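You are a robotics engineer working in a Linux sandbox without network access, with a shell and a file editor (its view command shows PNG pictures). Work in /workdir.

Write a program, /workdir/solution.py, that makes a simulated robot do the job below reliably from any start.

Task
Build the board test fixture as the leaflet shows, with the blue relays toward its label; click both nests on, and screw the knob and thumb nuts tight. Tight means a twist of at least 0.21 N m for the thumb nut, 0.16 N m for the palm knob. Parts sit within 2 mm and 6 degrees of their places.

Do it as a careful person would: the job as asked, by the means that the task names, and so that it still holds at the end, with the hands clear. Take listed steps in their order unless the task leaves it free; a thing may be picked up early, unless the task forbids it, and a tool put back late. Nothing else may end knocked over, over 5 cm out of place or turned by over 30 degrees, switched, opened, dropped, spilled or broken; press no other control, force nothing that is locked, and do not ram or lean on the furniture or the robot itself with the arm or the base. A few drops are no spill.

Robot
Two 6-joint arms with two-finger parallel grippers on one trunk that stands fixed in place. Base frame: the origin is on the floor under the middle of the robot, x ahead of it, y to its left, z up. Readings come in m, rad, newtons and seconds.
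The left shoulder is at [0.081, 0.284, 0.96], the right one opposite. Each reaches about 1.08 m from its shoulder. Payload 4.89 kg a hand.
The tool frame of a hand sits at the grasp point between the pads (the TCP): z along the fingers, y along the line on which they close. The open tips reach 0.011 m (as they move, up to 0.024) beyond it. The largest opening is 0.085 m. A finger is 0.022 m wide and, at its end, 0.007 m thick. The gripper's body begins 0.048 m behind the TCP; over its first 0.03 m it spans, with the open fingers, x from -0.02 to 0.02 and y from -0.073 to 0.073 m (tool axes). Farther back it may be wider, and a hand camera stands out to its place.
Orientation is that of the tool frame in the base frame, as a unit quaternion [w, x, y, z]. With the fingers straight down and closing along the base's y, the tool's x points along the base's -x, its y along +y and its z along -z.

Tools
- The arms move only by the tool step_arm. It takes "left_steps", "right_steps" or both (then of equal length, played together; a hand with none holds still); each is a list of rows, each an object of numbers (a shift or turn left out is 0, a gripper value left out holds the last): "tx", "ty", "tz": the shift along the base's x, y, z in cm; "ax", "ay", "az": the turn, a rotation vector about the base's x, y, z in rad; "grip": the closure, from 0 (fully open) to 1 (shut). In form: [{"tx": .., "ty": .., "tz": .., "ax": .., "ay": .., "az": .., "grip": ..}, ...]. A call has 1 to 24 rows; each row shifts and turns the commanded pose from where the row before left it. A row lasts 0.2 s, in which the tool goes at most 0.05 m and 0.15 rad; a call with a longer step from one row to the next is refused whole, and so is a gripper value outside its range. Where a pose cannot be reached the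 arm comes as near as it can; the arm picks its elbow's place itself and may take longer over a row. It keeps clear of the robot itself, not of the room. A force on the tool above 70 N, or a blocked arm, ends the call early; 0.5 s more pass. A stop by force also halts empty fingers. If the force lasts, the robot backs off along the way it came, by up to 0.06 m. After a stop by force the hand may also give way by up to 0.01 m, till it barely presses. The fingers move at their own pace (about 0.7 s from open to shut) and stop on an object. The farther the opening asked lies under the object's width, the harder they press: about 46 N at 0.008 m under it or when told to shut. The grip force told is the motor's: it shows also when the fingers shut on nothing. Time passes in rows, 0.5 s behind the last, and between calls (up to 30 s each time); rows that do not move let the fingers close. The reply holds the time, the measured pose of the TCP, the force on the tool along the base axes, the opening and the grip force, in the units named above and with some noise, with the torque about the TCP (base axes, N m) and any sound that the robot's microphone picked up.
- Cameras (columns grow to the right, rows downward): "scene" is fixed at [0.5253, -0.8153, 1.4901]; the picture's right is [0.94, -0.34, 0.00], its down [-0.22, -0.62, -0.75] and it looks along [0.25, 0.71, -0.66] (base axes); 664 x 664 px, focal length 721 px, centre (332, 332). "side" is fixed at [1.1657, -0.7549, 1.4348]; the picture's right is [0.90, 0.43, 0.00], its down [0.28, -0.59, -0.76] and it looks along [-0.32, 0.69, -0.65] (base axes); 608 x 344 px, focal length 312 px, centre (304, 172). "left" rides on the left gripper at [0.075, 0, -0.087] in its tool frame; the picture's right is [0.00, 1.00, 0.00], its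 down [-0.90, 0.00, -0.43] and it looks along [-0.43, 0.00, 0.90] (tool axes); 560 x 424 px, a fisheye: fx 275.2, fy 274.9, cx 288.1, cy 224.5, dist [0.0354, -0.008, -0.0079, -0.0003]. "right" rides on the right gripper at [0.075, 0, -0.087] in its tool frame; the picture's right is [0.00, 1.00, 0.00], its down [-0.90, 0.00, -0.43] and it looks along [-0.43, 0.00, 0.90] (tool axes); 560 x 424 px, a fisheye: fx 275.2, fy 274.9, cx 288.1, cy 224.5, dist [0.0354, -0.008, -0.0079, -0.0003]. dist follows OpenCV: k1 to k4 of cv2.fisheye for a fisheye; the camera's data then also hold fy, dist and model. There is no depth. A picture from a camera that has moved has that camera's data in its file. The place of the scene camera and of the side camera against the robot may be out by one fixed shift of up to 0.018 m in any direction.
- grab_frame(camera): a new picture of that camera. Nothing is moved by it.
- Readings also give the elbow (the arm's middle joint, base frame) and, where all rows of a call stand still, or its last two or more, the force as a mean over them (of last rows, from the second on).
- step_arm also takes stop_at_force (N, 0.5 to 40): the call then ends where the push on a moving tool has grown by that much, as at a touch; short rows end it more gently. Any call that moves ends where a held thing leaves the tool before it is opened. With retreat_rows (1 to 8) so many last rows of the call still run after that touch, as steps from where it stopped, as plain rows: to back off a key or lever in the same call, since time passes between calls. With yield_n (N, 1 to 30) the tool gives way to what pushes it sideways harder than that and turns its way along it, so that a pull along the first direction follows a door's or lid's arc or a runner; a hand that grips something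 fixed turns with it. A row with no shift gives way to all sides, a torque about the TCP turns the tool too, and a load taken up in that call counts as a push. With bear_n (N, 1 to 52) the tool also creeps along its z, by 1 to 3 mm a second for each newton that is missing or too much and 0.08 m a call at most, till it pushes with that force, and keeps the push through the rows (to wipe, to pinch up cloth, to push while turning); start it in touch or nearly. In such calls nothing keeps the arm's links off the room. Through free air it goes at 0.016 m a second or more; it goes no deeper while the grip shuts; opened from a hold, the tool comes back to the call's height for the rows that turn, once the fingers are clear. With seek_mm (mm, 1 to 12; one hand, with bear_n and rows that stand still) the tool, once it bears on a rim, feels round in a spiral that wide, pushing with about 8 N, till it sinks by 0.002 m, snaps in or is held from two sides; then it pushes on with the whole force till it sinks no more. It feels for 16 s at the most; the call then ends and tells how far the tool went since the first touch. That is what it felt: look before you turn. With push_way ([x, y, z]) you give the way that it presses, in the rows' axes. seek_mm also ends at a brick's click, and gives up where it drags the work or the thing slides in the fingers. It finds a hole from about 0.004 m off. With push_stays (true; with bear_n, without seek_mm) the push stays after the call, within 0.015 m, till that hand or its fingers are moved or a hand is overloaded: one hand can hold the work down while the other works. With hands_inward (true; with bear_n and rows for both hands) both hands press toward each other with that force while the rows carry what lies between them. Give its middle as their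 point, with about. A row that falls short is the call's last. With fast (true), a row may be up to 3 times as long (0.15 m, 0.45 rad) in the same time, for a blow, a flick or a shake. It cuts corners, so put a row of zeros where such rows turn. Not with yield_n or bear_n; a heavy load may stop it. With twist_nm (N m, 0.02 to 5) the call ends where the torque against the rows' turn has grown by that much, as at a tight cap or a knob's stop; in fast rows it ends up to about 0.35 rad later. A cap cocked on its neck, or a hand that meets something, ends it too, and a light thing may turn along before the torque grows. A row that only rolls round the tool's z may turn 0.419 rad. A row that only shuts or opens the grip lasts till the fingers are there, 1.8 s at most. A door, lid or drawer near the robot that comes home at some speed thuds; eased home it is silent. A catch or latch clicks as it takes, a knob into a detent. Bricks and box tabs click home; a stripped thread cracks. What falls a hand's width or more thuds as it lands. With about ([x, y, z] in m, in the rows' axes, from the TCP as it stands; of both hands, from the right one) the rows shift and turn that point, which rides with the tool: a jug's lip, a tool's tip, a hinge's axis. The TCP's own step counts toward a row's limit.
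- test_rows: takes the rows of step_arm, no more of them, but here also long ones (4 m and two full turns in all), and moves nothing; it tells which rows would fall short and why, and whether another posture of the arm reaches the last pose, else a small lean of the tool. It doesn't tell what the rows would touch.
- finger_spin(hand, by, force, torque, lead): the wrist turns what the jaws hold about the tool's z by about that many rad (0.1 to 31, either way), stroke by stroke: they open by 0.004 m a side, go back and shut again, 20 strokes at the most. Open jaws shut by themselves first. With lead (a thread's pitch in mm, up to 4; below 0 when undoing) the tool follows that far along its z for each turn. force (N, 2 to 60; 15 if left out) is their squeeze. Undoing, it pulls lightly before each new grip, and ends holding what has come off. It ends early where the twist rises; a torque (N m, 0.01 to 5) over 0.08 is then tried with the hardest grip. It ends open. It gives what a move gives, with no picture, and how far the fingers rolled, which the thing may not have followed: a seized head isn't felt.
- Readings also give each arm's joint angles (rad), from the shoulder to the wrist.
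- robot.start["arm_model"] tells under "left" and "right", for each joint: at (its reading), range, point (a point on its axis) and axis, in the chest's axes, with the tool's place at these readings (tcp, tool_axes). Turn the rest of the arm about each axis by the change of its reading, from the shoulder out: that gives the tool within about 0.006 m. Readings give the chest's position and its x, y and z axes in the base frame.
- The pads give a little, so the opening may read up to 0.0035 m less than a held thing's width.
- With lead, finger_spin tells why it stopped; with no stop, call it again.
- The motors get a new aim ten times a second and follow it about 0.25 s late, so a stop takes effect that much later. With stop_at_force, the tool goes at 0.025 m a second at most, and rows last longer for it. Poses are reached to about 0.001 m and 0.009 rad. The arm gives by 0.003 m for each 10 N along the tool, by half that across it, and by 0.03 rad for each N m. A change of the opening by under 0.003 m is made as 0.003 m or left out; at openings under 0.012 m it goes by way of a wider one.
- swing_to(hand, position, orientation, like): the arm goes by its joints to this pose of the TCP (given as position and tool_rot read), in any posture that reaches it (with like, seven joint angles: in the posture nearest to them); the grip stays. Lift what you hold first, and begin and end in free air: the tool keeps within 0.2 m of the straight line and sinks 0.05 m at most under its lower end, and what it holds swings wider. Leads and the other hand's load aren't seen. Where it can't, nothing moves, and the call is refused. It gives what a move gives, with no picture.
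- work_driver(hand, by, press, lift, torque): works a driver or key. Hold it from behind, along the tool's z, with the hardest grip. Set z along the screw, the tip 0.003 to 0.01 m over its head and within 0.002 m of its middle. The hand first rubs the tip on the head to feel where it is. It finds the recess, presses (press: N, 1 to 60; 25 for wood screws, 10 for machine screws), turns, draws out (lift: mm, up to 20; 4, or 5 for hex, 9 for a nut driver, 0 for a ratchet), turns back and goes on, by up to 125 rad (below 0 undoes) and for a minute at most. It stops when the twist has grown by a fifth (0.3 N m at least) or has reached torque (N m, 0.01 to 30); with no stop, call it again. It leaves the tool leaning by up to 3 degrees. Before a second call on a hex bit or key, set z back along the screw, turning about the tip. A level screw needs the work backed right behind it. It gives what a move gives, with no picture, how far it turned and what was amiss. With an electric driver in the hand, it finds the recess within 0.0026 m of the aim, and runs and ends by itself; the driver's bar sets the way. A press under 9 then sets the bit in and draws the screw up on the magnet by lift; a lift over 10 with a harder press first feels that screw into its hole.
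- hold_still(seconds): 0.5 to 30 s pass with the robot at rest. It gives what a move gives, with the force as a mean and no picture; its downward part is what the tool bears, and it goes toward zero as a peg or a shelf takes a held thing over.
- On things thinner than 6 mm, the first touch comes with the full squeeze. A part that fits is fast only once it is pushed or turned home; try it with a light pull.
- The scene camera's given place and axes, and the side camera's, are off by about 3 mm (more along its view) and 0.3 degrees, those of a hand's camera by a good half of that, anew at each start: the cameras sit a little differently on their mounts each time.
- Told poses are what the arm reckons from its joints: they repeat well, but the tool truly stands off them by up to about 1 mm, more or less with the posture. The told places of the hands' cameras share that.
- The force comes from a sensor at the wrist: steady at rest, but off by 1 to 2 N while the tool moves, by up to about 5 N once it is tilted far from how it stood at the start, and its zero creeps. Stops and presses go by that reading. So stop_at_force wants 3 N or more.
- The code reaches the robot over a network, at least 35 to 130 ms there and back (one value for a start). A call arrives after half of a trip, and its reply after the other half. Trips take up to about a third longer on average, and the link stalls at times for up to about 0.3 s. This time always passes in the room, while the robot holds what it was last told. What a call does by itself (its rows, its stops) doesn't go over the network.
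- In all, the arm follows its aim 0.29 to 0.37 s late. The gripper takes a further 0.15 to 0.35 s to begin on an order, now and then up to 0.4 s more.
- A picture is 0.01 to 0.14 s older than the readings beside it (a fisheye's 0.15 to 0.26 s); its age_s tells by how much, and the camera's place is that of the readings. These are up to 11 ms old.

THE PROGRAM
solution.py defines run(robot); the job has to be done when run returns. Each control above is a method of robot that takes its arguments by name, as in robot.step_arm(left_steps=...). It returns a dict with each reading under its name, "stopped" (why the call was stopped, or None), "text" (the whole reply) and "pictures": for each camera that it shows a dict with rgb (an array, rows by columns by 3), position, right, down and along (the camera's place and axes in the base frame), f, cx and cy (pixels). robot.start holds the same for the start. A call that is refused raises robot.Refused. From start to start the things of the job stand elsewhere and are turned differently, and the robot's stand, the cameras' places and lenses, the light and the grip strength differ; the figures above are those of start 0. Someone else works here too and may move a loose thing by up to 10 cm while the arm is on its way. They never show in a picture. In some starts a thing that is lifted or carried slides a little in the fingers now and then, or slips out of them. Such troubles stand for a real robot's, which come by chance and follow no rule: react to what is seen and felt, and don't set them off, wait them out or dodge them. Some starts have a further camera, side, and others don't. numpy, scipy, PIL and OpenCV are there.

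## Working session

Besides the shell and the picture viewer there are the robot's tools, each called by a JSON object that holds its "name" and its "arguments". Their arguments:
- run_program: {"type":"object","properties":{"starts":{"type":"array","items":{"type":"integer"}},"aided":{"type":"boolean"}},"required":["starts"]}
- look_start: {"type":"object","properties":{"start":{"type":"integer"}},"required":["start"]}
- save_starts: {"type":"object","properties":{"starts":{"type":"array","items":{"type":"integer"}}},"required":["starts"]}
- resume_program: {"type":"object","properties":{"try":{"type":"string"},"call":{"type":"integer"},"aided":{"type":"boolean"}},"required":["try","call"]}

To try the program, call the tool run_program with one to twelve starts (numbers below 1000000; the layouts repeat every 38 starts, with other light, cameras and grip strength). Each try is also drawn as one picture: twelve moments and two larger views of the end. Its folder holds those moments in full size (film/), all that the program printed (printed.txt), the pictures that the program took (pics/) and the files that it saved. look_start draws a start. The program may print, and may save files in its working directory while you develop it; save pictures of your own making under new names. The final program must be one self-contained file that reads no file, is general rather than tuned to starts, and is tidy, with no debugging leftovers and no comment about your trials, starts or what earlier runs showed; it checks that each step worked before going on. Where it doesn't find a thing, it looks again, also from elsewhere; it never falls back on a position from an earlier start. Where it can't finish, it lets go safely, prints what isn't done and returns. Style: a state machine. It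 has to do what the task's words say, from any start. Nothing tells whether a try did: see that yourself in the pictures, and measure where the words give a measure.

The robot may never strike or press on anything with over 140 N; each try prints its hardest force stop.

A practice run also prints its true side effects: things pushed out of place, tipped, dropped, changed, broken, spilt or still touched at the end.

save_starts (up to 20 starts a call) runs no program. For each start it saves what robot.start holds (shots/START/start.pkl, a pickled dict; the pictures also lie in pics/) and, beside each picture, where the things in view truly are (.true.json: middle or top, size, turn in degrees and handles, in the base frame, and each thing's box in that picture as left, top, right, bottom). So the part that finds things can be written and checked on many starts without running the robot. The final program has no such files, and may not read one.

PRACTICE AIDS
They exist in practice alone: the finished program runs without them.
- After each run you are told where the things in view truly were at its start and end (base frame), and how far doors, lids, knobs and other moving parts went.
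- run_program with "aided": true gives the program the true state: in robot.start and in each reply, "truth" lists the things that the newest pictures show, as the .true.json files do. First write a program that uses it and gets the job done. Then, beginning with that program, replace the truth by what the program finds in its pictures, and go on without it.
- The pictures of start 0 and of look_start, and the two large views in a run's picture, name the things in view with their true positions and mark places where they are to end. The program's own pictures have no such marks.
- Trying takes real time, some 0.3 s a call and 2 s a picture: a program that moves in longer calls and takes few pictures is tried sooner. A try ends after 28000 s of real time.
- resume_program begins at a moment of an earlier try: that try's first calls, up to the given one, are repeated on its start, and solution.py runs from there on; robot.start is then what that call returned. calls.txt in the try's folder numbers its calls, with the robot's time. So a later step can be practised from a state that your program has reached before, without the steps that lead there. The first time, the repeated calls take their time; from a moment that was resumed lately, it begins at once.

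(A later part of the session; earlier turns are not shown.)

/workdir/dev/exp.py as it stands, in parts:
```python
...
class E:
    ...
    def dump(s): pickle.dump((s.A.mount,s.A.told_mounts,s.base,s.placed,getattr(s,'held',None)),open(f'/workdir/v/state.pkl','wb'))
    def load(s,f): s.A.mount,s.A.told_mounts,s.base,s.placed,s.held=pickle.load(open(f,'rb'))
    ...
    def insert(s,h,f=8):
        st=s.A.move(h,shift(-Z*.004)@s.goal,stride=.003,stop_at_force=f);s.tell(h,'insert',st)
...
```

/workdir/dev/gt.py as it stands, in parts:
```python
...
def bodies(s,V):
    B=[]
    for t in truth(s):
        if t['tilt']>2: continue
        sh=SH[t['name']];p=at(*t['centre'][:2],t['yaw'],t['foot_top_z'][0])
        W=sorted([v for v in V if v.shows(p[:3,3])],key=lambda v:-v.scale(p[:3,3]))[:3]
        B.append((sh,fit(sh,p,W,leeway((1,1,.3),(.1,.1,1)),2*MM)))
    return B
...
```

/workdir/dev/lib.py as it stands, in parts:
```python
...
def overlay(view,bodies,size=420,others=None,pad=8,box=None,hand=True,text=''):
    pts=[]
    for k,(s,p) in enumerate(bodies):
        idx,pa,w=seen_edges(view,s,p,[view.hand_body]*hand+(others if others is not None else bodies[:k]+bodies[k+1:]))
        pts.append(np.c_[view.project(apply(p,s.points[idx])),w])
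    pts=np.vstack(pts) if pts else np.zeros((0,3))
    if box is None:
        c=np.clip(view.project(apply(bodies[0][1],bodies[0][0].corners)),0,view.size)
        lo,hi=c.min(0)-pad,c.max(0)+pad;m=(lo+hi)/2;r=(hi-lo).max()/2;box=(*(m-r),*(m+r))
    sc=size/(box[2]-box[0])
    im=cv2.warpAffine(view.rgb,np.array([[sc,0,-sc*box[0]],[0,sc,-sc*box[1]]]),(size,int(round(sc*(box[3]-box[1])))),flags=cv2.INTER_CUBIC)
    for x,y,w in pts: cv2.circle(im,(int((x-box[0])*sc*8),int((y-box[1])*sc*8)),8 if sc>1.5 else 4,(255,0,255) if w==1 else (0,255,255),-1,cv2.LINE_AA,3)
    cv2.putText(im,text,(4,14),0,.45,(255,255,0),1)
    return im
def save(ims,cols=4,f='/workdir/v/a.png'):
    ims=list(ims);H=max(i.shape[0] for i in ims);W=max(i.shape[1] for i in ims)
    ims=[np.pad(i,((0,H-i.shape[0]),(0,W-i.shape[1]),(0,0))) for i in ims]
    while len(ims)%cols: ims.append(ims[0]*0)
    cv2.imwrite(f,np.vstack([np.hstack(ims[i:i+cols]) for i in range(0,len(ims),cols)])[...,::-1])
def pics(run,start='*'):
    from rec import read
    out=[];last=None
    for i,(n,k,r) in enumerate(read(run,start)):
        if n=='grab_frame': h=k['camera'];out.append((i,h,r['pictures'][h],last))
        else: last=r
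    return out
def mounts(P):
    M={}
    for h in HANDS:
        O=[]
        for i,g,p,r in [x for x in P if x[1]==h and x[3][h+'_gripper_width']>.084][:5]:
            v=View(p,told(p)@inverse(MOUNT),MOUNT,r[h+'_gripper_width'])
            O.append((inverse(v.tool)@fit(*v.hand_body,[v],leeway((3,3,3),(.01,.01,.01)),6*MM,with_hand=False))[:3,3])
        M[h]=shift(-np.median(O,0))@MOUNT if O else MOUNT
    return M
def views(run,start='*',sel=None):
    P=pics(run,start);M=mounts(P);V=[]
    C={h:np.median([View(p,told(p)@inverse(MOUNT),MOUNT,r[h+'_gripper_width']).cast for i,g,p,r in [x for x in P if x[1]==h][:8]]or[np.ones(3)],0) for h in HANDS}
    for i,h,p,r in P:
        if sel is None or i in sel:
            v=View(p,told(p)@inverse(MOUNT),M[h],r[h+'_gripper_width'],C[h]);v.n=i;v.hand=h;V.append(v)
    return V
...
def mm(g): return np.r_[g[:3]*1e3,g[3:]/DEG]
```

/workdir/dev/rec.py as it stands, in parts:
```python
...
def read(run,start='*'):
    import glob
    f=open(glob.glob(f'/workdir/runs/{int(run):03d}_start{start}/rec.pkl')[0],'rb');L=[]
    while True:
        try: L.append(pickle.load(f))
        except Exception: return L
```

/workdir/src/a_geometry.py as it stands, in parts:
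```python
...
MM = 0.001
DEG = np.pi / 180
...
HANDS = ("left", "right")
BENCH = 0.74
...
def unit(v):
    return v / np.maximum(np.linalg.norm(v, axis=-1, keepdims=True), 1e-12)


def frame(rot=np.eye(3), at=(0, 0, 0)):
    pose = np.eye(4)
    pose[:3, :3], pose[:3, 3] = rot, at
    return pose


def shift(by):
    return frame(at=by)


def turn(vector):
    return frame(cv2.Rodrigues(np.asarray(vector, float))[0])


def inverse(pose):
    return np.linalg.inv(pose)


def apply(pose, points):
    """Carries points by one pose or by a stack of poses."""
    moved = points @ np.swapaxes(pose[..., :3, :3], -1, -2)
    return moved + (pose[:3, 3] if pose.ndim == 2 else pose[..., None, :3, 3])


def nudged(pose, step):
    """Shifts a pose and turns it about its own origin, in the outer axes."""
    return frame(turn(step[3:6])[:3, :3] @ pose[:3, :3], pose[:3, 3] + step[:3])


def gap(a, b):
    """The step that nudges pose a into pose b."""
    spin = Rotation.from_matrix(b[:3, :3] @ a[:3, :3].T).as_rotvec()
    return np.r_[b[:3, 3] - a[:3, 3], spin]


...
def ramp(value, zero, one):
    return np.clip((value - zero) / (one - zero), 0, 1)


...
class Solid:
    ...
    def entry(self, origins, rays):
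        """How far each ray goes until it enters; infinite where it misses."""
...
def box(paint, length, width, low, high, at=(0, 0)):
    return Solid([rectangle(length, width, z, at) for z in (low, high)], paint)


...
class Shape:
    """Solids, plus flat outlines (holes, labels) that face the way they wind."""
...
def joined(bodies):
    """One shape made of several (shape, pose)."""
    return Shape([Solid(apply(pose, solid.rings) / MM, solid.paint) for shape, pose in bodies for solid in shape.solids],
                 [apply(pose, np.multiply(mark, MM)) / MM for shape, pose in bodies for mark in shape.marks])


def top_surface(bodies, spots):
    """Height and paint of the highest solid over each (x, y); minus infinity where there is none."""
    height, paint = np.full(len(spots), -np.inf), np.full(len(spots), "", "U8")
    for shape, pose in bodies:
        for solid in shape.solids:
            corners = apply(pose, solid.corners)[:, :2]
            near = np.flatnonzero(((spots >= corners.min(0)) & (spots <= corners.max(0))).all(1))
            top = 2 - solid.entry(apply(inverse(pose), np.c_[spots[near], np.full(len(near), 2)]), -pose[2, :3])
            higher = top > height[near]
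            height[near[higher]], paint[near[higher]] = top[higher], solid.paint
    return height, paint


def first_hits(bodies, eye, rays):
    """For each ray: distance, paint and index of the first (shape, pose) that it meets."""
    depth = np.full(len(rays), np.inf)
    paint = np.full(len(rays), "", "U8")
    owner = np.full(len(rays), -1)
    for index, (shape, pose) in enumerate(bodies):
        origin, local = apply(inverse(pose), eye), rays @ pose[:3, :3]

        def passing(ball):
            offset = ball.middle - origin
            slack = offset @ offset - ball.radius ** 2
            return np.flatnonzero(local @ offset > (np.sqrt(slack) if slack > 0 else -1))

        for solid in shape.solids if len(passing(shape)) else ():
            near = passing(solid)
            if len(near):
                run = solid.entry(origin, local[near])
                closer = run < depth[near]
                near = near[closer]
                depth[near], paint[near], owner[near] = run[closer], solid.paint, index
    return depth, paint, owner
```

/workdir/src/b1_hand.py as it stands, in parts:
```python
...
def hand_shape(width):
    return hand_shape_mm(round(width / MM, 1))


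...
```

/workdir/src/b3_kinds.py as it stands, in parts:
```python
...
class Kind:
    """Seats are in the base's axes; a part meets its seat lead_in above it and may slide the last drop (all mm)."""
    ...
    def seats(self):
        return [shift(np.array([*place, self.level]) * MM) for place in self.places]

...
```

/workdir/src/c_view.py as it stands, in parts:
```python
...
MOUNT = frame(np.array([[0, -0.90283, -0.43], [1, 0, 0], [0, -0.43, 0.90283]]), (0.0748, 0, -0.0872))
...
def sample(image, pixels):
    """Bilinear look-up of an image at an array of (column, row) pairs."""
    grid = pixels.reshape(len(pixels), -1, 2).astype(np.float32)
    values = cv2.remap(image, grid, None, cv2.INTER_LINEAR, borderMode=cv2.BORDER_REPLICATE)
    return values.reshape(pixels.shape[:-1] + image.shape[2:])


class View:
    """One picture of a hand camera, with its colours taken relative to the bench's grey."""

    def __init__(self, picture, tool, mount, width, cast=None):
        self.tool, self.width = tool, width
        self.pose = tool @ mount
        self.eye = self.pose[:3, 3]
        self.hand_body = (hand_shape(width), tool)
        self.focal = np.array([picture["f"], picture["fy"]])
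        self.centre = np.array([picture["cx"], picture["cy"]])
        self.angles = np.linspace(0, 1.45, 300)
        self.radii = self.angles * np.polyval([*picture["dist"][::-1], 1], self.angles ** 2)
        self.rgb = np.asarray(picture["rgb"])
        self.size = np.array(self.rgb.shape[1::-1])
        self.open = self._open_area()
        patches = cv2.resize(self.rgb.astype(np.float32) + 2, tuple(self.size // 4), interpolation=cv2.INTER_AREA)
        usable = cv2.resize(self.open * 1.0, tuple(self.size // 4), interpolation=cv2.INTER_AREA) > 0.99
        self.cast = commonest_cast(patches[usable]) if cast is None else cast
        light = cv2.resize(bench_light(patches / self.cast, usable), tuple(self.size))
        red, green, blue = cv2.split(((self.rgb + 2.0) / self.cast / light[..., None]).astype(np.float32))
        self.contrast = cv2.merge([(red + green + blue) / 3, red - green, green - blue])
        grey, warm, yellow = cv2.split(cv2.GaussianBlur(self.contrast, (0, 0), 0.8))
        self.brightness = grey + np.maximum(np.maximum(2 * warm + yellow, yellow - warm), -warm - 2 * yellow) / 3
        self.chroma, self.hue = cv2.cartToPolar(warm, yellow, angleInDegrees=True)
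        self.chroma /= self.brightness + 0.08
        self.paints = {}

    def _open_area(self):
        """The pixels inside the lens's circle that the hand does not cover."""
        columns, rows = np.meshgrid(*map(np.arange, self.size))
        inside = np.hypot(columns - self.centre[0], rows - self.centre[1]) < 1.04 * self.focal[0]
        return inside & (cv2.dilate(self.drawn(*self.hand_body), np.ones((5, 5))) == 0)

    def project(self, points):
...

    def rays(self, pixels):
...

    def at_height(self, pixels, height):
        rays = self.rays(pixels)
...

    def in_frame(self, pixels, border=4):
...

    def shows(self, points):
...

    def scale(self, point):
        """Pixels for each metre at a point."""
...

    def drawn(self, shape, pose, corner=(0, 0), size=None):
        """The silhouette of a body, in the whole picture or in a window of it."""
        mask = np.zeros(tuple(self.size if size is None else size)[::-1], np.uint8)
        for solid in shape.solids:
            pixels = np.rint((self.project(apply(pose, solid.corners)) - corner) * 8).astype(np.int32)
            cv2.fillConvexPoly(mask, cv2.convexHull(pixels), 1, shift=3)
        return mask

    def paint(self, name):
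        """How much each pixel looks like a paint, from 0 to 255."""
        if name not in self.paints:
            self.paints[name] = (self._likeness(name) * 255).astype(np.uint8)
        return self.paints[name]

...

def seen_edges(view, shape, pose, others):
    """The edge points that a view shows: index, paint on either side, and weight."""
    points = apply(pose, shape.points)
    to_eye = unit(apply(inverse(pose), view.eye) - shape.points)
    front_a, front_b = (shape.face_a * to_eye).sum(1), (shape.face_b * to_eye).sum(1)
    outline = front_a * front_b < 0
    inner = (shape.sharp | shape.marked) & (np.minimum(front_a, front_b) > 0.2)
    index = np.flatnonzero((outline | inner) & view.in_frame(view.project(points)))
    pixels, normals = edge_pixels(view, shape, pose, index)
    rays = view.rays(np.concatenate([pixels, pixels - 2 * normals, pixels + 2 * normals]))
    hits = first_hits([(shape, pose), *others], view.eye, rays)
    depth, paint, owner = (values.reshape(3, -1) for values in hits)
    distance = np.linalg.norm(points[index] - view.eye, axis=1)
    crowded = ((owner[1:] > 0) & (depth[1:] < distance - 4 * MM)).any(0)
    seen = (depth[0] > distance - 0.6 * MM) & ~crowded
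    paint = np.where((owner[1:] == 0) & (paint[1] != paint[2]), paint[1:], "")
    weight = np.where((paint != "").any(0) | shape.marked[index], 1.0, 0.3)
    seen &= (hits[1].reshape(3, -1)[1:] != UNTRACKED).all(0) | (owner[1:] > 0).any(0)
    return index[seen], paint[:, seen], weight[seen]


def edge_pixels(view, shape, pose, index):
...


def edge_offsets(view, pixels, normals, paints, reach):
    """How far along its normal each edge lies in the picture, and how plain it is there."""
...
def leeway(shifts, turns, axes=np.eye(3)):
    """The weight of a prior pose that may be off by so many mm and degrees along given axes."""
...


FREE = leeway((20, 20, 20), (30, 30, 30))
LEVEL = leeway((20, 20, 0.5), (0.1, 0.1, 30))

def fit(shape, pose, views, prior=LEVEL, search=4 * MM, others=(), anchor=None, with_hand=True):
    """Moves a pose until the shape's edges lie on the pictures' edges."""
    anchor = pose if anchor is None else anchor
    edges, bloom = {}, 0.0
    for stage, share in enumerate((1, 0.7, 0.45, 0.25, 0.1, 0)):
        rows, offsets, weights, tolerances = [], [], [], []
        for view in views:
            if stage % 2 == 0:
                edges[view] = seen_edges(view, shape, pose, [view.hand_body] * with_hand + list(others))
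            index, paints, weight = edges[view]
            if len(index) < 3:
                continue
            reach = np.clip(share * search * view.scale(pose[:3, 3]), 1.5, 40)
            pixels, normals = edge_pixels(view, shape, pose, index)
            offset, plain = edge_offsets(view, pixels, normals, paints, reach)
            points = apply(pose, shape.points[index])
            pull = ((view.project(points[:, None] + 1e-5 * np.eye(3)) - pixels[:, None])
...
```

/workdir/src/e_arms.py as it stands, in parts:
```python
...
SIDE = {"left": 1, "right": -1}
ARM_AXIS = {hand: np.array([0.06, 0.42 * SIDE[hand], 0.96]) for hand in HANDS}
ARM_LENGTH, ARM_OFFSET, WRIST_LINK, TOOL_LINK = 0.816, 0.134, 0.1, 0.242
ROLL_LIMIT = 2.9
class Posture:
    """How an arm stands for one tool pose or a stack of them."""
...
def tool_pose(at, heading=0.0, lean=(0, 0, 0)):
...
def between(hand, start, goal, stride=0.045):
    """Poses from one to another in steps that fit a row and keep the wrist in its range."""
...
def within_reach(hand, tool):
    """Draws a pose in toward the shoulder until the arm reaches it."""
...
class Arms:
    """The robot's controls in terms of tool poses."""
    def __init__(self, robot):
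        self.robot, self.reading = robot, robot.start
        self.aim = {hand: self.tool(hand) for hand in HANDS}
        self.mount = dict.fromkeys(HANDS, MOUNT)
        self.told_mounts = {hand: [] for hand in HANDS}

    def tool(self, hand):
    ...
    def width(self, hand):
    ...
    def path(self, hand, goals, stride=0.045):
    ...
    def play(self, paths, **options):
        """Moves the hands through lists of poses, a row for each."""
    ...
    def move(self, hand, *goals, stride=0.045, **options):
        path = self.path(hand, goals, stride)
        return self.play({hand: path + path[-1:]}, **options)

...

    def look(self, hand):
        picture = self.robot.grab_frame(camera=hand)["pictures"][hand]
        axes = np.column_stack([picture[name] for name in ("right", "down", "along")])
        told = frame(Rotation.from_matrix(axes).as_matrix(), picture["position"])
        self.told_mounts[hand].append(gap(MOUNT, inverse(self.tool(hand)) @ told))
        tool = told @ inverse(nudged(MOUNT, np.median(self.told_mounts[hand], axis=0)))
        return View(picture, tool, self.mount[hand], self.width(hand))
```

```bash
cd /workdir && python3 - <<'E'
s=open('src/c_view.py').read()
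s=s.replace('''    def __init__(self, picture, tool, mount, width, cast=None):
        self.tool, self.width = tool, width
''','''    def __init__(self, picture, tool, mount, width, cast=None, load=()):
        self.picture, self.tool, self.width = picture, tool, width
''')
s=s.replace('''        self.hand_body = (hand_shape(width), tool)
''','''        self.riders = [(hand_shape(width), tool), *((shape, tool @ pose) for shape, pose in load)]
''')
s=s.replace('''        """The pixels inside the lens's circle that the hand does not cover."""''','''        """The pixels inside the lens's circle that the hand and its load do not cover."""''')
s=s.replace('''cv2.dilate(self.drawn(*self.hand_body), np.ones((5, 5))) == 0)''','''cv2.dilate(self.drawn(self.riders), np.ones((5, 5))) == 0)''')
a=s.index('    def drawn(');b=s.index('    def paint(')
s=s[:a]+'''    def drawn(self, bodies, ink=lambda paint: 1, corner=(0, 0), zoom=1, canvas=None):
        """Draws the solids of some (shape, pose) from far to near, each in the ink of its paint."""
        canvas = np.zeros(self.size[::-1], np.uint8) if canvas is None else canvas
        solids = [(apply(pose, solid.corners), solid.paint) for shape, pose in bodies for solid in shape.solids]
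        for corners, paint in sorted(solids, key=lambda solid: solid[0][:, 2].mean()):
            pixels = np.rint((self.project(corners) - corner) * zoom * 8).astype(np.int32)
            cv2.fillConvexPoly(canvas, cv2.convexHull(pixels), ink(paint), shift=3)
        return canvas

'''+s[b:]
s=s.replace('''    hits = first_hits([(shape, pose), *others], view.eye, rays)
''','''    hits = view.hits(shape, pose, others, rays)
''')
s=s.replace('''    def paint(self, name):''','''    def hits(self, shape, pose, others, rays):
        """What rays meet first among a body (index 0), the hand with its load, and other bodies."""
        riders = [rider for rider in self.riders if rider[0] is not shape]
        return first_hits([(shape, pose), *riders, *others], self.eye, rays)

    def paint(self, name):''')
s=s.replace('others=(), anchor=None, with_hand=True):','others=(), anchor=None):')
s=s.replace('seen_edges(view, shape, pose, [view.hand_body] * with_hand + list(others))','seen_edges(view, shape, pose, others)')
s+='''

def match(shape, pose, views, others=()):
    """How well the pictures bear out a pose, from 0 to 1, by its edges and by its paints."""
    scores, weights = [(0, 0)], [1e-9]
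    for view in views:
        index, paints, weight = seen_edges(view, shape, pose, others)
        if len(index) >= 6:
            offset, plain = edge_offsets(view, *edge_pixels(view, shape, pose, index), paints, 3)
            spread = 0.7 + 0.15 * MM * view.scale(pose[:3, 3])
            edges = np.average(plain * np.exp(-0.5 * (offset / spread) ** 2), weights=weight)
            scores.append((edges, paint_overlap(view, shape, pose, others)))
            weights.append(np.sqrt(weight.sum()) * view.scale(pose[:3, 3]))
    match.last = np.average(scores, 0, weights)
    return np.sqrt(np.prod(np.average(scores, 0, weights)))


def paint_overlap(view, shape, pose, others):
    """The share of a body that shows its paints, less what spills over its outline."""
    outline = view.project(apply(pose, shape.corners))
    rim = 0.2 * np.ptp(outline, axis=0).max()
    pixels = np.stack(np.meshgrid(*np.linspace(outline.min(0) - rim, outline.max(0) + rim, 26).T), -1).reshape(-1, 2)
    pixels = pixels[view.in_frame(pixels)]
    _, paints, owner = view.hits(shape, pose, others, view.rays(pixels))
    shown = spilt = 0
    for name in set(paints[owner == 0]):
        likeness = sample(view.paint(name), pixels) / 255
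        shown += likeness[(owner == 0) & (paints == name)].sum()
        spilt += likeness[owner < 0].sum() * (name != "metal") * np.mean(paints[owner == 0] == name)
    return shown / ((owner == 0).sum() + 0.7 * spilt + 1e-9)
'''
open('src/c_view.py','w').write(s)
s=open('dev/lib.py').read()
s=s.replace("[view.hand_body]*hand+(others","(others").replace("fit(*v.hand_body,[v],leeway((3,3,3),(.01,.01,.01)),6*MM,with_hand=False)","fit(*v.riders[0],[v],leeway((3,3,3),(.01,.01,.01)),6*MM)")
open('dev/lib.py','w').write(s)
E
cat > src/d_world.py <<'E'


# ---------------------------------------------------------------- finding things

PLAUSIBLE, CERTAIN = 0.5, 0.65
STANDING = leeway((20, 20, 8), (0.1, 0.1, 30))


def grid(*axes):
    return np.stack(np.meshgrid(*axes, indexing="ij"), -1).reshape(-1, len(axes))


def paint_at(views, name, points):
    """How much points in space look like a paint, on average over the views that show them."""
    total, weights = np.zeros(points.shape[:-1]), 0.05
    for view in views:
        weight = view.shows(points) * (0.4 / np.linalg.norm(points - view.eye, axis=-1)) ** 2
        total += weight * sample(view.paint(name), view.project(points)) / 255
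        weights = weights + weight
    return total / weights


def best_views(views, point, count=3):
    """The sharpest views of a point, from different sides."""
    chosen = []
    for view in sorted(views, key=lambda view: -view.scale(point)):
        if view.shows(point) and all(unit(view.eye - point) @ unit(other.eye - point) < 0.995 for other in chosen):
            chosen.append(view)
    return chosen[:count]


def silhouette_scores(kind, attitudes, middles, view, others):
    """How well each attitude, with its middle at each of some points, covers the kind's paints in a view."""
    shape, typical = kind.shape, middles[len(middles) // 2]
    zoom = 13 / (shape.radius * view.scale(typical))
    pixels = np.clip(view.project(middles), -30, view.size + 30)
    corner = pixels.min(0) - 16 / zoom
    cells = np.rint((pixels - corner) * zoom).astype(int) - 16
    claimed = view.drawn(others, lambda paint: int(paint in kind.paints))
    layers = [view.open * (view.paint(name) * (1 - claimed) / 255 - 0.35) for name in kind.paints]
    image = cv2.GaussianBlur(np.dstack(layers).astype(np.float32), (0, 0), 0.4 / zoom)
    image = cv2.warpAffine(image, zoom * np.c_[np.eye(2), -corner], tuple(cells.max(0) + 33))
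    scores = []
    for attitude in attitudes:
        pose = shift(typical) @ attitude @ shift(-shape.middle)
        stencil = view.drawn([(shape, pose)], lambda paint: [float(paint == name) for name in kind.paints],
                             view.project(typical) - 16 / zoom, zoom, np.zeros((33, 33, len(layers)), np.float32))
        scores.append(cv2.matchTemplate(image, stencil, cv2.TM_CCORR)[cells[:, 1], cells[:, 0]])
    return np.array(scores) / 13 ** 2


def settle(kind, pose, views, others):
    """Fits a rough pose, by preference as standing flat on the bench, and tells how well it matches."""
    shape = kind.shape
    upright = abs(pose[2, 2]) > 0.999
    search = 2 * MM + 0.12 * shape.radius
    options = [(0, fit(shape, pose, views, FREE, search, others))] if kind.grips else []
    if upright:
        pose = fit(shape, pose, views, STANDING if kind.grips else LEVEL, search, others)
        clearance = apply(pose, shape.corners)[:, 2].min() - BENCH
        if kind.grips and clearance < 4 * MM:
            pose = fit(shape, shift(-clearance * Z) @ pose, views, LEVEL, search / 2, others)
        options.append((0.03 * (pose[2, 2] > 0), pose))
    return max(((match(shape, pose, views, others) + bonus, pose) for bonus, pose in options), key=lambda o: o[0])


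def locate(kind, point, sight, views, others):
    """The best match and pose of a kind of thing that was sighted along a line through a point."""
    shape, attitudes = kind.shape, kind.attitudes()
    rests = np.array([BENCH - apply(attitude, shape.corners - shape.middle)[:, 2].min() for attitude in attitudes])
    if kind.grips:
        heights = np.arange(rests.min(), max(point[2], rests[0]) + 0.025, min(shape.radius / 8, 4 * MM))
    else:
        rests = np.full(len(rests), BENCH + shape.middle[2])
        heights = rests[:1]
    aside = np.linspace(-0.7, 0.7, 15) * shape.radius
    offsets = grid(heights - point[2], aside, aside)
    middles = point + offsets @ [sight / sight[2], X, Y]
    scores = np.mean([silhouette_scores(kind, attitudes, middles, view, others) for view in views], 0)
    floating = middles[:, 2] - rests[:, None]
    scores -= 9 * (floating < -3 * MM) + 0.02 * (floating > 3 * MM)
    merit = scores.max(1)
    locate.last = merit.max()
    upright = max((k for k, attitude in enumerate(attitudes) if attitude[2, 2] > 0.999), key=merit.__getitem__)
    poses = [shift(middles[scores[k].argmax()]) @ attitudes[k] @ shift(-shape.middle)
             for k in {upright, *np.argsort(-merit)[:3]} if merit[k] > max(0.03, 0.7 * merit.max())]
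    return max((settle(kind, pose, views, others) for pose in poses), key=lambda o: o[0], default=(0, None))


def find_leaflet(views):
    """The pose of the leaflet, which also gives the lie of the bench."""
    across, up = grid(np.linspace(-0.19, 0.19, 9), (0.025, 0.08, 0.15)).T
    face = np.c_[across, up * np.cos(60 * DEG), up * np.sin(60 * DEG)]
    around = np.vstack([grid(np.linspace(-0.19, 0.19, 9), [-0.03], [0]), face[:3] - 0.06 * X, face[-3:] + 0.06 * X])
    best, span = np.array([0.95, -0.1, -90 * DEG]), np.array([0.35, 0.6, 40 * DEG])
    for counts in ((29, 25, 11), (11, 11, 11)):
        trials = best + span * grid(*(np.linspace(-1, 1, count) for count in counts))
        poses = np.array([shift((x, y, BENCH)) @ turn(Z * yaw) for x, y, yaw in trials])
        inside, outside = (paint_at(views, "print", apply(poses, points)).mean(1) for points in (face, around))
        best, span = trials[np.argmax(inside - 0.7 * outside)], span / 8
    return fit(LEAFLET, poses[np.argmax(inside - 0.7 * outside)], views, LEVEL, 25 * MM)
E
cat > /tmp/a.py <<'E'
import sys;sys.path.insert(0,'/workdir/dev')
from lib import *
ims=[]
for s in (1,2,7,10,14,15,17,23,35):
    V=views(5,s,(2,3,5,6,9,12));t=time.time();p=find_leaflet(V)
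    print(s,p[:3,3]*1e3,np.arctan2(p[1,0],p[0,0])/DEG,match(LEAFLET,p,V),match.last,time.time()-t)
    ims.append(overlay(V[4],[(LEAFLET,p)],500,box=(0,0,560,424)))
save(ims,3)
E
python3 /tmp/a.py
```

```text
1 [ 690.95 -202.47  740.39] -90.63121546519149 0.2366500520347885 [0.27 0.21] 0.8226315975189209
2 [960.93 -59.17 740.31] -89.12025875070778 0.7104350139097433 [0.69 0.73] 0.913482666015625
7 [ 690.19 -450.79  739.81] -73.84624845022186 0.22538270305981142 [0.15 0.35] 0.8555972576141357
10 [858.29  -3.34 740.47] -93.4140235853449 0.721497305846827 [0.66 0.79] 0.8797774314880371
14 [802.6  -93.09 740.69] -84.2724488341796 0.6882291699804343 [0.8  0.59] 0.9063720703125
15 [ 734.41 -249.36  739.87] -102.37704931549875 0.20663843095440423 [0.19 0.23] 0.8211731910705566
17 [815.9  -39.2  741.24] -88.55756101186283 0.7630631577330904 [0.73 0.8 ] 0.935122013092041
23 [ 829.07 -615.74  740.67] -135.93179181784248 0.4869210523088897 [0.48 0.5 ] 0.7965571880340576
35 [ 666.93 -129.54  740.18] -78.52089381687722 0.16108768930698855 [0.12 0.22] 0.8204741477966309
```

View /workdir/v/a.png

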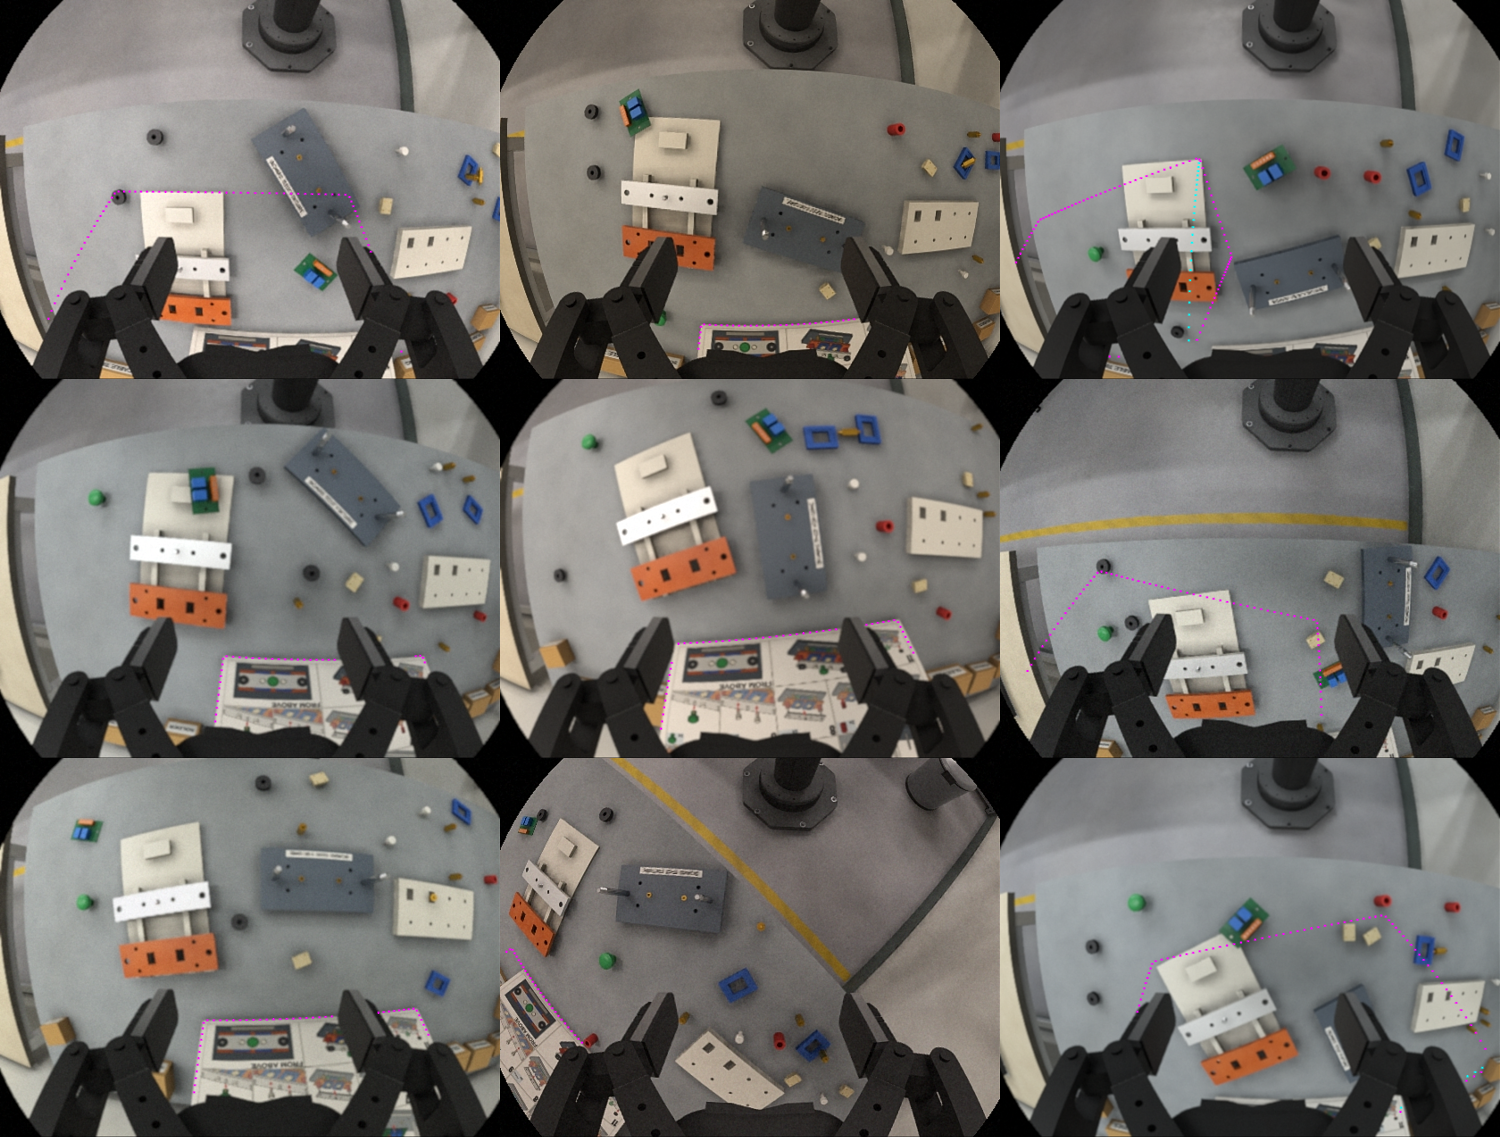

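```bash
cd /workdir && df -h . | tail -1; du -sh runs; ls runs/011_start0/pics | head -8; ls runs/011_start0/pics | wc -l; du -sh runs/011_start0/*; head -5 runs/011_start0/calls.txt | cut -c1-200; cat > /tmp/a.py <<'E'
import sys;sys.path.insert(0,'/workdir/dev')
from lib import *
ims=[]
for run in (6,7,8,9,10,11):
    P=pics(run)
    for i,h,p,r in P:
        w=r[h+'_gripper_width']
        if r[h+'_grasp_force']>10 and abs(r[h+'_position'][1]+.05)<.06 and abs(r[h+'_position'][0]-.787)<.09:
            ims.append((round(w*1e3),run,i,p['rgb']))
print([x[:3] for x in ims])
D={x[0]:x[3] for x in ims}
save([cv2.resize(v,None,fx=.75,fy=.75,interpolation=cv2.INTER_AREA) for v in D.values()],4)
E
python3 /tmp/a.py
```

```text
/dev/vda        252G  2.2G   79G   3% /
574M	runs
296_left.json
296_left.png
298_left.json
298_left.png
300_left.json
300_left.png
306_left.json
306_left.png
82
8.0K	runs/011_start0/calls.txt
2.1M	runs/011_start0/film
1.1M	runs/011_start0/film.png
13M	runs/011_start0/pics
4.0K	runs/011_start0/printed.txt
29M	runs/011_start0/rec.pkl
4.0K	runs/011_start0/solution.py
1 0.1 s grab_frame
2 0.4 s grab_frame
3 1.6 s step_arm
4 5.1 s step_arm
5 5.2 s grab_frame
[(35, 6, 17), (35, 6, 19), (14, 6, 41), (14, 6, 43), (14, 6, 64), (14, 6, 66), (14, 6, 87), (14, 6, 89), (14, 6, 110), (14, 6, 112), (20, 7, 43), (20, 7, 45), (20, 7, 66), (20, 7, 68), (40, 7, 89), (40, 7, 91), (58, 8, 19), (58, 8, 21), (20, 8, 43), (20, 8, 45), (20, 8, 66), (20, 8, 68), (40, 8, 89), (40, 8, 91), (54, 9, 15), (54, 9, 17), (54, 9, 44), (54, 9, 46), (20, 9, 73), (20, 9, 75), (20, 9, 97), (20, 9, 99), (40, 9, 121), (40, 9, 123), (14, 9, 145), (14, 9, 147), (14, 9, 168), (14, 9, 170), (28, 10, 15), (28, 10, 17), (29, 10, 48), (29, 10, 50), (20, 11, 15), (20, 11, 17), (20, 11, 39), (20, 11, 41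), (40, 11, 62), (40, 11, 64), (14, 11, 86), (14, 11, 88), (14, 11, 109), (14, 11, 111), (29, 11, 133), (29, 11, 135)]
```

View /workdir/v/a.png

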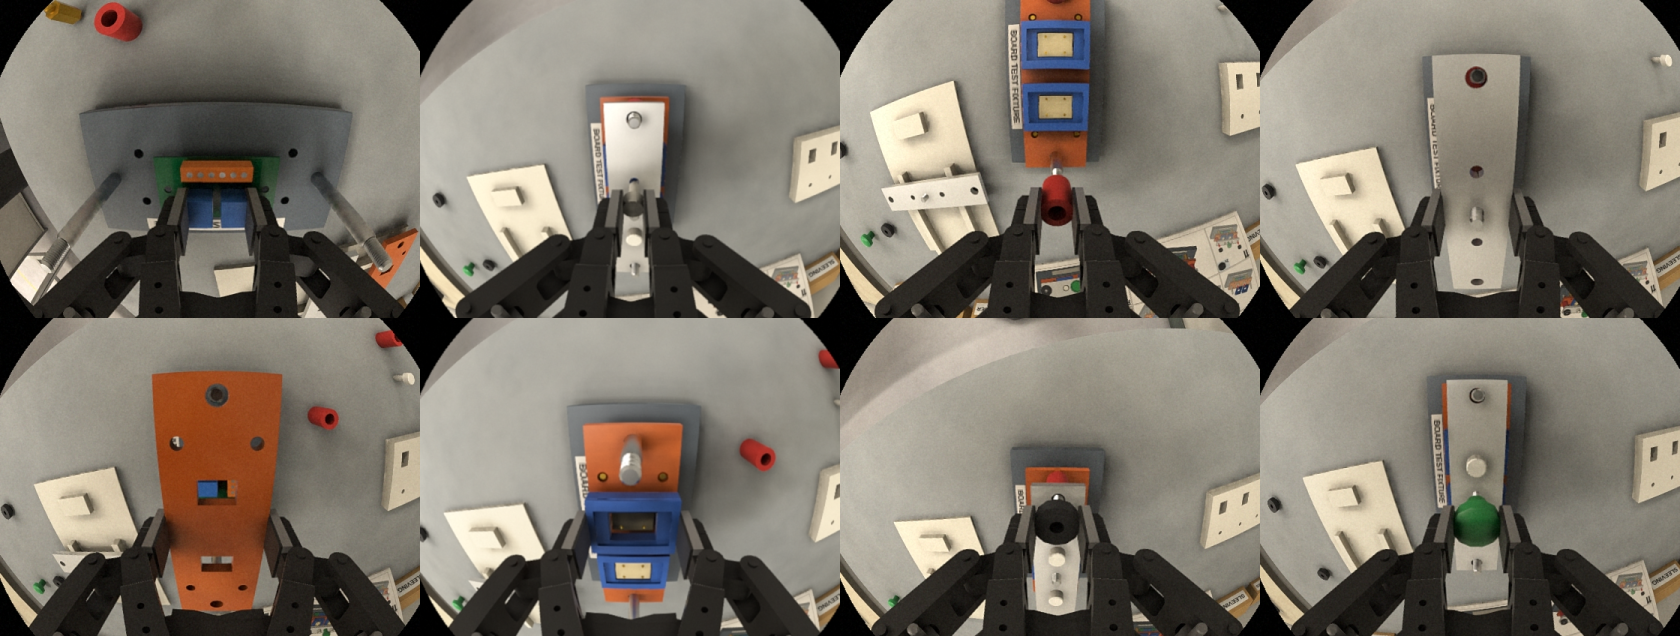

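```bash
cd /workdir && cat >> src/d_world.py <<'E'


def find_cartons(views, leaflet):
    """Generous boxes round the cardboard cartons along the back of the bench."""
    xs, ys = np.arange(-660, 661, 6), np.arange(-150, 241, 6)
    seen = paint_at(views, "card", apply(leaflet, grid(xs, ys, [45]) * MM).reshape(len(xs), len(ys), 3)) > 0.45
    solid = cv2.morphologyEx(seen.astype(np.uint8), cv2.MORPH_OPEN, np.ones((4, 4)))
    return [(Shape([box("card", 6 * rows + 24, 6 * columns + 24, 0, 70, (xs[row] + 3 * rows, ys[column] + 3 * columns))]),
             leaflet) for column, row, columns, rows, _ in cv2.connectedComponentsWithStats(solid)[2][1:]]


@dataclass(eq=False)
class Thing:
    kind: Kind
    pose: np.ndarray
    score: float
    sharpness: float
    failures: int = 0

    @property
    def middle(self):
        return apply(self.pose, self.kind.shape.middle)


class World:
    """What stands on the bench, as far as the pictures have shown it."""

    def __init__(self):
        self.leaflet, self.scenery, self.things = None, [], []
        self.fixture, self.fitted = FIXTURE, []

    def all(self, kind):
        return sorted((thing for thing in self.things if thing.kind is kind), key=lambda thing: -thing.score)

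    @property
    def base(self):
        return next(iter(self.all(self.fixture)), None)

    def bodies(self, *without):
        return [(thing.kind.shape, thing.pose) for thing in self.things if thing not in without] + self.scenery

    def free_seats(self, kind):
        return [seat for seat in kind.seats()
                if not any(done is kind and np.allclose(pose[:2, 3], seat[:2, 3]) for done, pose in self.fitted)]

    def add_to_fixture(self, kind, seat):
        base = self.base
        self.fitted.append((kind, seat))
        shape = joined([(BASE, frame()), *((done.shape, pose) for done, pose in self.fitted)])
        base.kind = self.fixture = Kind("base", shape, ("slate", "white", "orange"), 1)

    def on_bench(self, point):
        across, back, _ = apply(inverse(self.leaflet), point)
        return abs(across) < 0.66 and -0.52 < back < 0.2

    def update(self, views, focus=None):
        """Checks known things against new views, then looks for missing ones, and for any near a focus."""
        for thing in list(self.things):
            self.review(thing, views)
        for kind in [self.fixture if kind is FIXTURE else kind for kind in KINDS.values()]:
            tried = []
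            for point, view in self.sightings(kind, views):
                wanted = sum(thing.score > CERTAIN for thing in self.all(kind)) < len(self.free_seats(kind))
                near = focus is not None and np.linalg.norm((point - focus)[:2]) < 0.07
                if (wanted or near and kind.grips and self.free_seats(kind)) and self.unexplained(kind, point, view, tried):
                    tried.append(point)
                    self.identify(kind, point, point - view.eye, views, PLAUSIBLE if wanted else CERTAIN)

    def review(self, thing, views):
        kind, views = thing.kind, best_views(views, thing.middle)
        if len(views) > 1 and views[0].scale(thing.middle) > min(0.9 * thing.sharpness, 1100):
            others = self.bodies(thing)
            lying = kind.grips and abs(thing.pose[2, 2]) < 0.999
            thing.pose = fit(kind.shape, thing.pose, views, FREE if lying else LEVEL, 4 * MM, others)
            thing.score, thing.sharpness = match(kind.shape, thing.pose, views, others), views[0].scale(thing.middle)
            if thing.score < PLAUSIBLE:
                self.things.remove(thing)

    def sightings(self, kind, views):
        """Patches of the kind's paint and size, as points on the bench with their views, sharpest first."""
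        found, radius = [], kind.shape.radius
        for view in views:
            claimed = view.drawn(self.bodies(), lambda paint: int(paint in (kind.paints[0], "print", "card")))
            mask = (view.paint(kind.paints[0]) > 110) & view.open & (cv2.dilate(claimed, np.ones((5, 5))) == 0)
            thin = np.ones((int(0.2 * radius * view.focal[0] / (view.eye[2] - BENCH + 0.1)) + 1,) * 2)
            _, _, stats, pixels = cv2.connectedComponentsWithStats(cv2.morphologyEx(np.uint8(mask), cv2.MORPH_OPEN, thin))
            for area, point in zip(stats[1:, 4], view.at_height(pixels[1:], BENCH + min(kind.shape.middle[2], 0.02))):
                if 0.15 < area / (view.scale(point) * radius) ** 2 < 6 and self.on_bench(point):
                    found.append((point, view))
        return sorted(found, key=lambda sighting: -sighting[1].scale(sighting[0]))

    def unexplained(self, kind, point, view, tried):
        known = [thing.middle for thing in self.all(kind)]
        sight = unit(point - view.eye)
        return view.scale(point) > 560 and all(np.linalg.norm(np.cross(other - point, sight)) > 0.5 * kind.shape.radius
                                               for other in tried + known)

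    def identify(self, kind, point, sight, views, least=PLAUSIBLE):
        views = best_views(views, point)
        if len(views) > 1:
            score, pose = locate(kind, point, sight, views, self.bodies())
            if score > least:
                self.things.append(Thing(kind, pose, score, views[0].scale(point)))
                return self.things[-1]
        return None
E
cat > src/f_space.py <<'E'


# ---------------------------------------------------------------- keeping clear

MAP_CORNER, MAP_SIZE = np.array([0.0, -1.2]), np.array([1440, 2040])
PARKED = {"left": tool_pose((0.36, 0.29, 1.12)), "right": tool_pose((0.33, -0.6, 1.12), -0.9)}
TRUNK_FRONT = np.array([1, 0, 0, -0.1])


@lru_cache(64)
def cloud(shape, spacing=4 * MM):
    """Points spread over the edges and faces of a shape."""
    points = []
    for solid in shape.solids:
        points += [np.linspace(a, b, int(np.linalg.norm(b - a) / spacing) + 2) for a, b, _, _ in solid.edges()]
        lattice = grid(*(np.arange(low, high, spacing) for low, high in zip(solid.corners.min(0), solid.corners.max(0))))
        outside = lattice @ solid.normals.T - solid.levels
        depth = outside.max(1, keepdims=True)
        points.append((lattice - depth * solid.normals[outside.argmax(1)])[np.abs(depth[:, 0] / spacing + 0.49) < 0.5])
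    return np.unique(np.vstack(points).round(4), axis=0)


class Space:
    """A map of heights over the bench, in cells of a millimetre, and the walls round it."""

    def __init__(self, world, *without):
        self.height, self.grown = np.full(MAP_SIZE, BENCH, np.float32), {}
        self.walls = [TRUNK_FRONT]
        bodies = world.bodies(*without)
        if world.leaflet is not None:
            self.walls += [wall @ inverse(world.leaflet) for wall in np.array([[1, 0, 0, 0.64], [0, -1, 0, 0.22]])]
            bodies += [(LEAFLET, world.leaflet @ shift((side * 6 * MM, -8 * MM, 0))) for side in (1, -1)]
        for shape, pose in bodies:
            for solid in shape.solids:
                self._add(solid, pose)

    def _add(self, solid, pose):
        cells = self._cells(apply(pose, solid.corners))
        spots = grid(*(np.arange(low, high + 1) for low, high in zip(cells.min(0), cells.max(0))))
        above = np.c_[MAP_CORNER + spots * MM, np.full(len(spots), 2)]
        top = 2 - solid.entry(apply(inverse(pose), above), -pose[2, :3])
        self.height[tuple(spots.T)] = np.maximum(self.height[tuple(spots.T)], top)

    @staticmethod
    def _cells(points):
        return np.clip(np.rint((points[..., :2] - MAP_CORNER) / MM).astype(int), 0, MAP_SIZE - 1)

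    def under(self, points, margin):
        """The greatest height within so many mm of each point."""
        coarse = max(1, margin // 5)
        if margin not in self.grown:
            pooled = cv2.dilate(self.height, np.ones((coarse, coarse)), anchor=(0, 0))[::coarse, ::coarse]
            disc = cv2.getStructuringElement(cv2.MORPH_ELLIPSE, (2 * (margin // coarse) + 1,) * 2)
            self.grown[margin] = cv2.dilate(pooled, disc)
        cells = self._cells(points) // coarse
        return self.grown[margin][cells[..., 0], cells[..., 1]]

    def lift(self, points, margin):
        """How far some points must rise to lie over everything within the margin."""
        return (self.under(points, margin) - points[..., 2]).max(-1)

    def strain(self, hand, tools):
        """How awkward tool poses are for an arm; infinite where it cannot or must not take them."""
        arm = Posture(hand, tools)
        housings = np.stack([arm.wrist, arm.bend, (arm.bend + arm.forearm) / 2, arm.forearm], -2)
        bulk = np.concatenate([housings, apply(tools, np.array([[0, 0, -0.15], [0.04, 0, -0.135]]))], -2)
        room = np.min([bulk @ wall[:3] + wall[3] for wall in self.walls], (0, -1)) - 0.06
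        idle = np.linalg.norm(bulk - PARKED[OTHER[hand]][:3, 3] - 0.1 * Z, axis=-1).min(-1)
        allowed = ((arm.slack > 5 * MM) & (np.abs(arm.roll) < ROLL_LIMIT) & (room > 0.012) & (idle > 0.2)
                   & (self.lift(bulk, 60) < -0.06))
        lean = np.arccos(np.clip(-tools[..., 2, 2], -1, 1))
        cost = ((lean / 0.5) ** 2 + 0.5 * lean + 0.04 * arm.roll ** 2 + np.maximum(-tools[..., 2, 0], 0)
                + ramp(arm.slack, 0.03, 0) + ramp(room, 0.06, 0) + ramp(np.abs(arm.roll), 2.6, ROLL_LIMIT))
        return np.where(allowed, cost, np.inf)

    def viewpoint(self, hands, target, offset):
        """A hand and a pose of its tool from which a target is in sight, at an offset in the tool's axes."""
        options = []
        for hand in hands:
            outward = np.arctan2(*(target - ARM_AXIS[hand])[1::-1])
            tools = np.array([tool_pose(target, outward + heading, turn(Z * (outward + way))[:3, 1] * -lean)
                              for lean, way, heading in grid((0, 12, 24, 36, 48), (0, 50, -50), (0, 40, -40)) * DEG])
            tools = tools @ shift(-np.asarray(offset))
            lift = np.maximum(self.lift(apply(tools, cloud(hand_shape(OPEN), 0.02)), 25) + 0.02, 0)
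            tools[:, 2, 3] += lift
            sight = target + unit((tools @ MOUNT)[:, None, :3, 3] - target) * np.arange(0.035, 0.15, 0.005)[:, None]
            cost = 0.4 * self.strain(hand, tools) + 12 * lift + (self.lift(sight, 5) > 0)
            options += zip(cost + np.linalg.norm(target - ARM_AXIS[hand]), [hand] * len(tools), tools)
        cost, hand, tool = min(options, key=lambda option: option[0])
        return (hand, tool) if np.isfinite(cost) else None

    def route(self, hand, start, goal, outline):
        """Poses from over one pose to over another that keep an outline, in the tool's axes, well clear."""
        tools = np.array([start, *between(hand, start, goal, 0.04)])
        points = apply(tools, outline)
        lift = np.maximum(self.lift(points, 25) + 0.018, BENCH + 0.06 - points[..., 2].min(1))
        needed = np.pad(tools[:, 2, 3] + np.maximum(lift, 0), 1, "edge")
        needed = np.maximum(needed[1:-1], np.minimum(np.maximum(needed[2:], needed[:-2]), (tools[:, 2, 3] + lift).max()))
        tools[:, 2, 3] = np.minimum(np.maximum.accumulate(needed), np.maximum.accumulate(needed[::-1])[::-1])
        return [within_reach(hand, tool) for tool in tools]
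E
python3 - <<'E'
s=open('/workdir/src/e_arms.py').read()
s=s.replace('''ARM_AXIS =''','''OTHER = {"left": "right", "right": "left"}
ARM_AXIS =''',1)
s=s.replace('''        self.mount = dict.fromkeys(HANDS, MOUNT)
        self.told_mounts = {hand: [] for hand in HANDS}
''','''        self.told_mounts, self.mount_errors, self.casts = ({hand: [] for hand in HANDS} for _ in range(3))
''')
a=s.index('    def look(')
s=s[:a]+'''    def look(self, hand, load=()):
        """Takes a picture; the first ones also calibrate the camera by the finger pads and the bench."""
        picture = self.robot.grab_frame(camera=hand)["pictures"][hand]
        axes = np.column_stack([picture[name] for name in ("right", "down", "along")])
        told = frame(Rotation.from_matrix(axes).as_matrix(), picture["position"])
        self.told_mounts[hand].append(gap(MOUNT, inverse(self.tool(hand)) @ told))
        tool = told @ inverse(nudged(MOUNT, np.median(self.told_mounts[hand], axis=0)))
        if self.width(hand) > OPEN - MM and len(self.casts[hand]) < 15:
            raw = View(hand, picture, tool, MOUNT, self.width(hand))
            pads = fit(*raw.riders[0], [raw], leeway((3, 3, 3), (0.01, 0.01, 0.01)), 6 * MM)
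            self.mount_errors[hand].append((inverse(tool) @ pads)[:3, 3])
            self.casts[hand].append(raw.cast)
        return self.develop(hand, picture, tool, self.width(hand), load)

    def develop(self, hand, picture, tool, width, load=()):
        mount = shift(-np.median(self.mount_errors[hand], axis=0)) @ MOUNT
        return View(hand, picture, tool, mount, width, np.median(self.casts[hand], axis=0), load)
'''
s=s.replace("path + path[-1:]}","path + path[-1:] * 2}")
open('/workdir/src/e_arms.py','w').write(s)
s=open('/workdir/src/c_view.py').read()
s=s.replace('''self, picture, tool, mount, width, cast=None, load=()):
        self.picture, self.tool, self.width = picture, tool, width''','''self, hand, picture, tool, mount, width, cast=None, load=()):
        self.hand, self.picture, self.tool, self.width = hand, picture, tool, width''')
open('/workdir/src/c_view.py','w').write(s)
s=open('/workdir/src/a_geometry.py').read()
a=s.index('def top_surface');b=s.index('def first_hits')
open('/workdir/src/a_geometry.py','w').write(s[:a]+s[b:])
s=open('/workdir/dev/lib.py').read()
open('/workdir/dev/lib.py','w').write(s.replace('View(p,','View(h,p,'))
E
cat > dev/rec.py <<'E'
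import pickle,time,glob,os,cv2
def slim(r): return {**r,'pictures':{c:{k:v for k,v in p.items() if k!='rgb'} for c,p in (r.get('pictures') or {}).items()}}
class Rec:
    """Wraps the robot and records every call and reply."""
    def __init__(s,robot): s._r=robot;s.start=robot.start;s.Refused=robot.Refused;s.f=open('rec.pkl','wb');s.n=0;pickle.dump(('start',{},slim(robot.start)),s.f)
    def __getattr__(s,name):
        def call(**k):
            r=getattr(s._r,name)(**k);s.n+=1;pickle.dump((name,k,slim(r)),s.f);s.f.flush();return r
        return call
class Pic(dict):
    def __missing__(s,k): return cv2.imread(s['file'])[...,::-1].copy()
def folder(run,start='*'): return glob.glob(f'/workdir/runs/{int(run):03d}_start{start}')[0]
def read(run,start='*'):
    d=folder(run,start);f=open(d+'/rec.pkl','rb');L=[]
    files=iter(sorted([x for x in glob.glob(d+'/pics/*.png') if '/000_' not in x],key=lambda x:int(os.path.basename(x).split('_')[0])))
    while True:
        try: n,k,r=pickle.load(f)
        except Exception: return L
        if n=='grab_frame':
            c=k['camera']
            if 'rgb' not in r['pictures'][c]: r['pictures'][c]=Pic(r['pictures'][c],file=next(files,None))
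        L.append((n,k,r))
E
cat > solution.py <<'E'
import sys;sys.path.insert(0,'/workdir/dev')
from lib import *
from rec import Rec
def run(robot):
    A=Arms(Rec(robot));V=[];W=World()
    for L,R in (((.5,.28,0,-.4),(.55,-.5,-.3,-.4)),((.66,.17,-.3,-.4),(.7,-.2,0,-.4))):
        A.play({h:A.path(h,[tool_pose((x,y,1.06),hd,turn(Z*hd)[:3,1]*ln)]*3) for h,(x,y,hd,ln) in zip(HANDS,(L,R))})
        V+=[A.look(h) for h in HANDS]
    W.leaflet=find_leaflet(V);m=match(LEAFLET,W.leaflet,V);print('leaflet',round(m,2))
    if m<.4: return
    W.scenery=[(LEAFLET,W.leaflet)];S=Space(W);last=None
    for a,b in zip(np.repeat((-.44,-.22,0,.22,.44),2),[-.34,-.1,-.1,-.34]*3):
        o=S.viewpoint(HANDS,apply(W.leaflet,np.array([a,b,0])),(.02,0,.21))
        if o is None: print('no view',a,b);continue
        h,t=o
        if h!=last: A.move(OTHER[h],PARKED[OTHER[h]]);last=h
        st=A.move(h,*S.route(h,A.aim[h],t,cloud(hand_shape(OPEN),.02)),t)
        if st or np.abs(gap(t,A.tool(h))[:3]).max()>.003: print(a,b,st,mm(gap(t,A.tool(h))))
        A.look(h)
E
```

```text
(no output)
```

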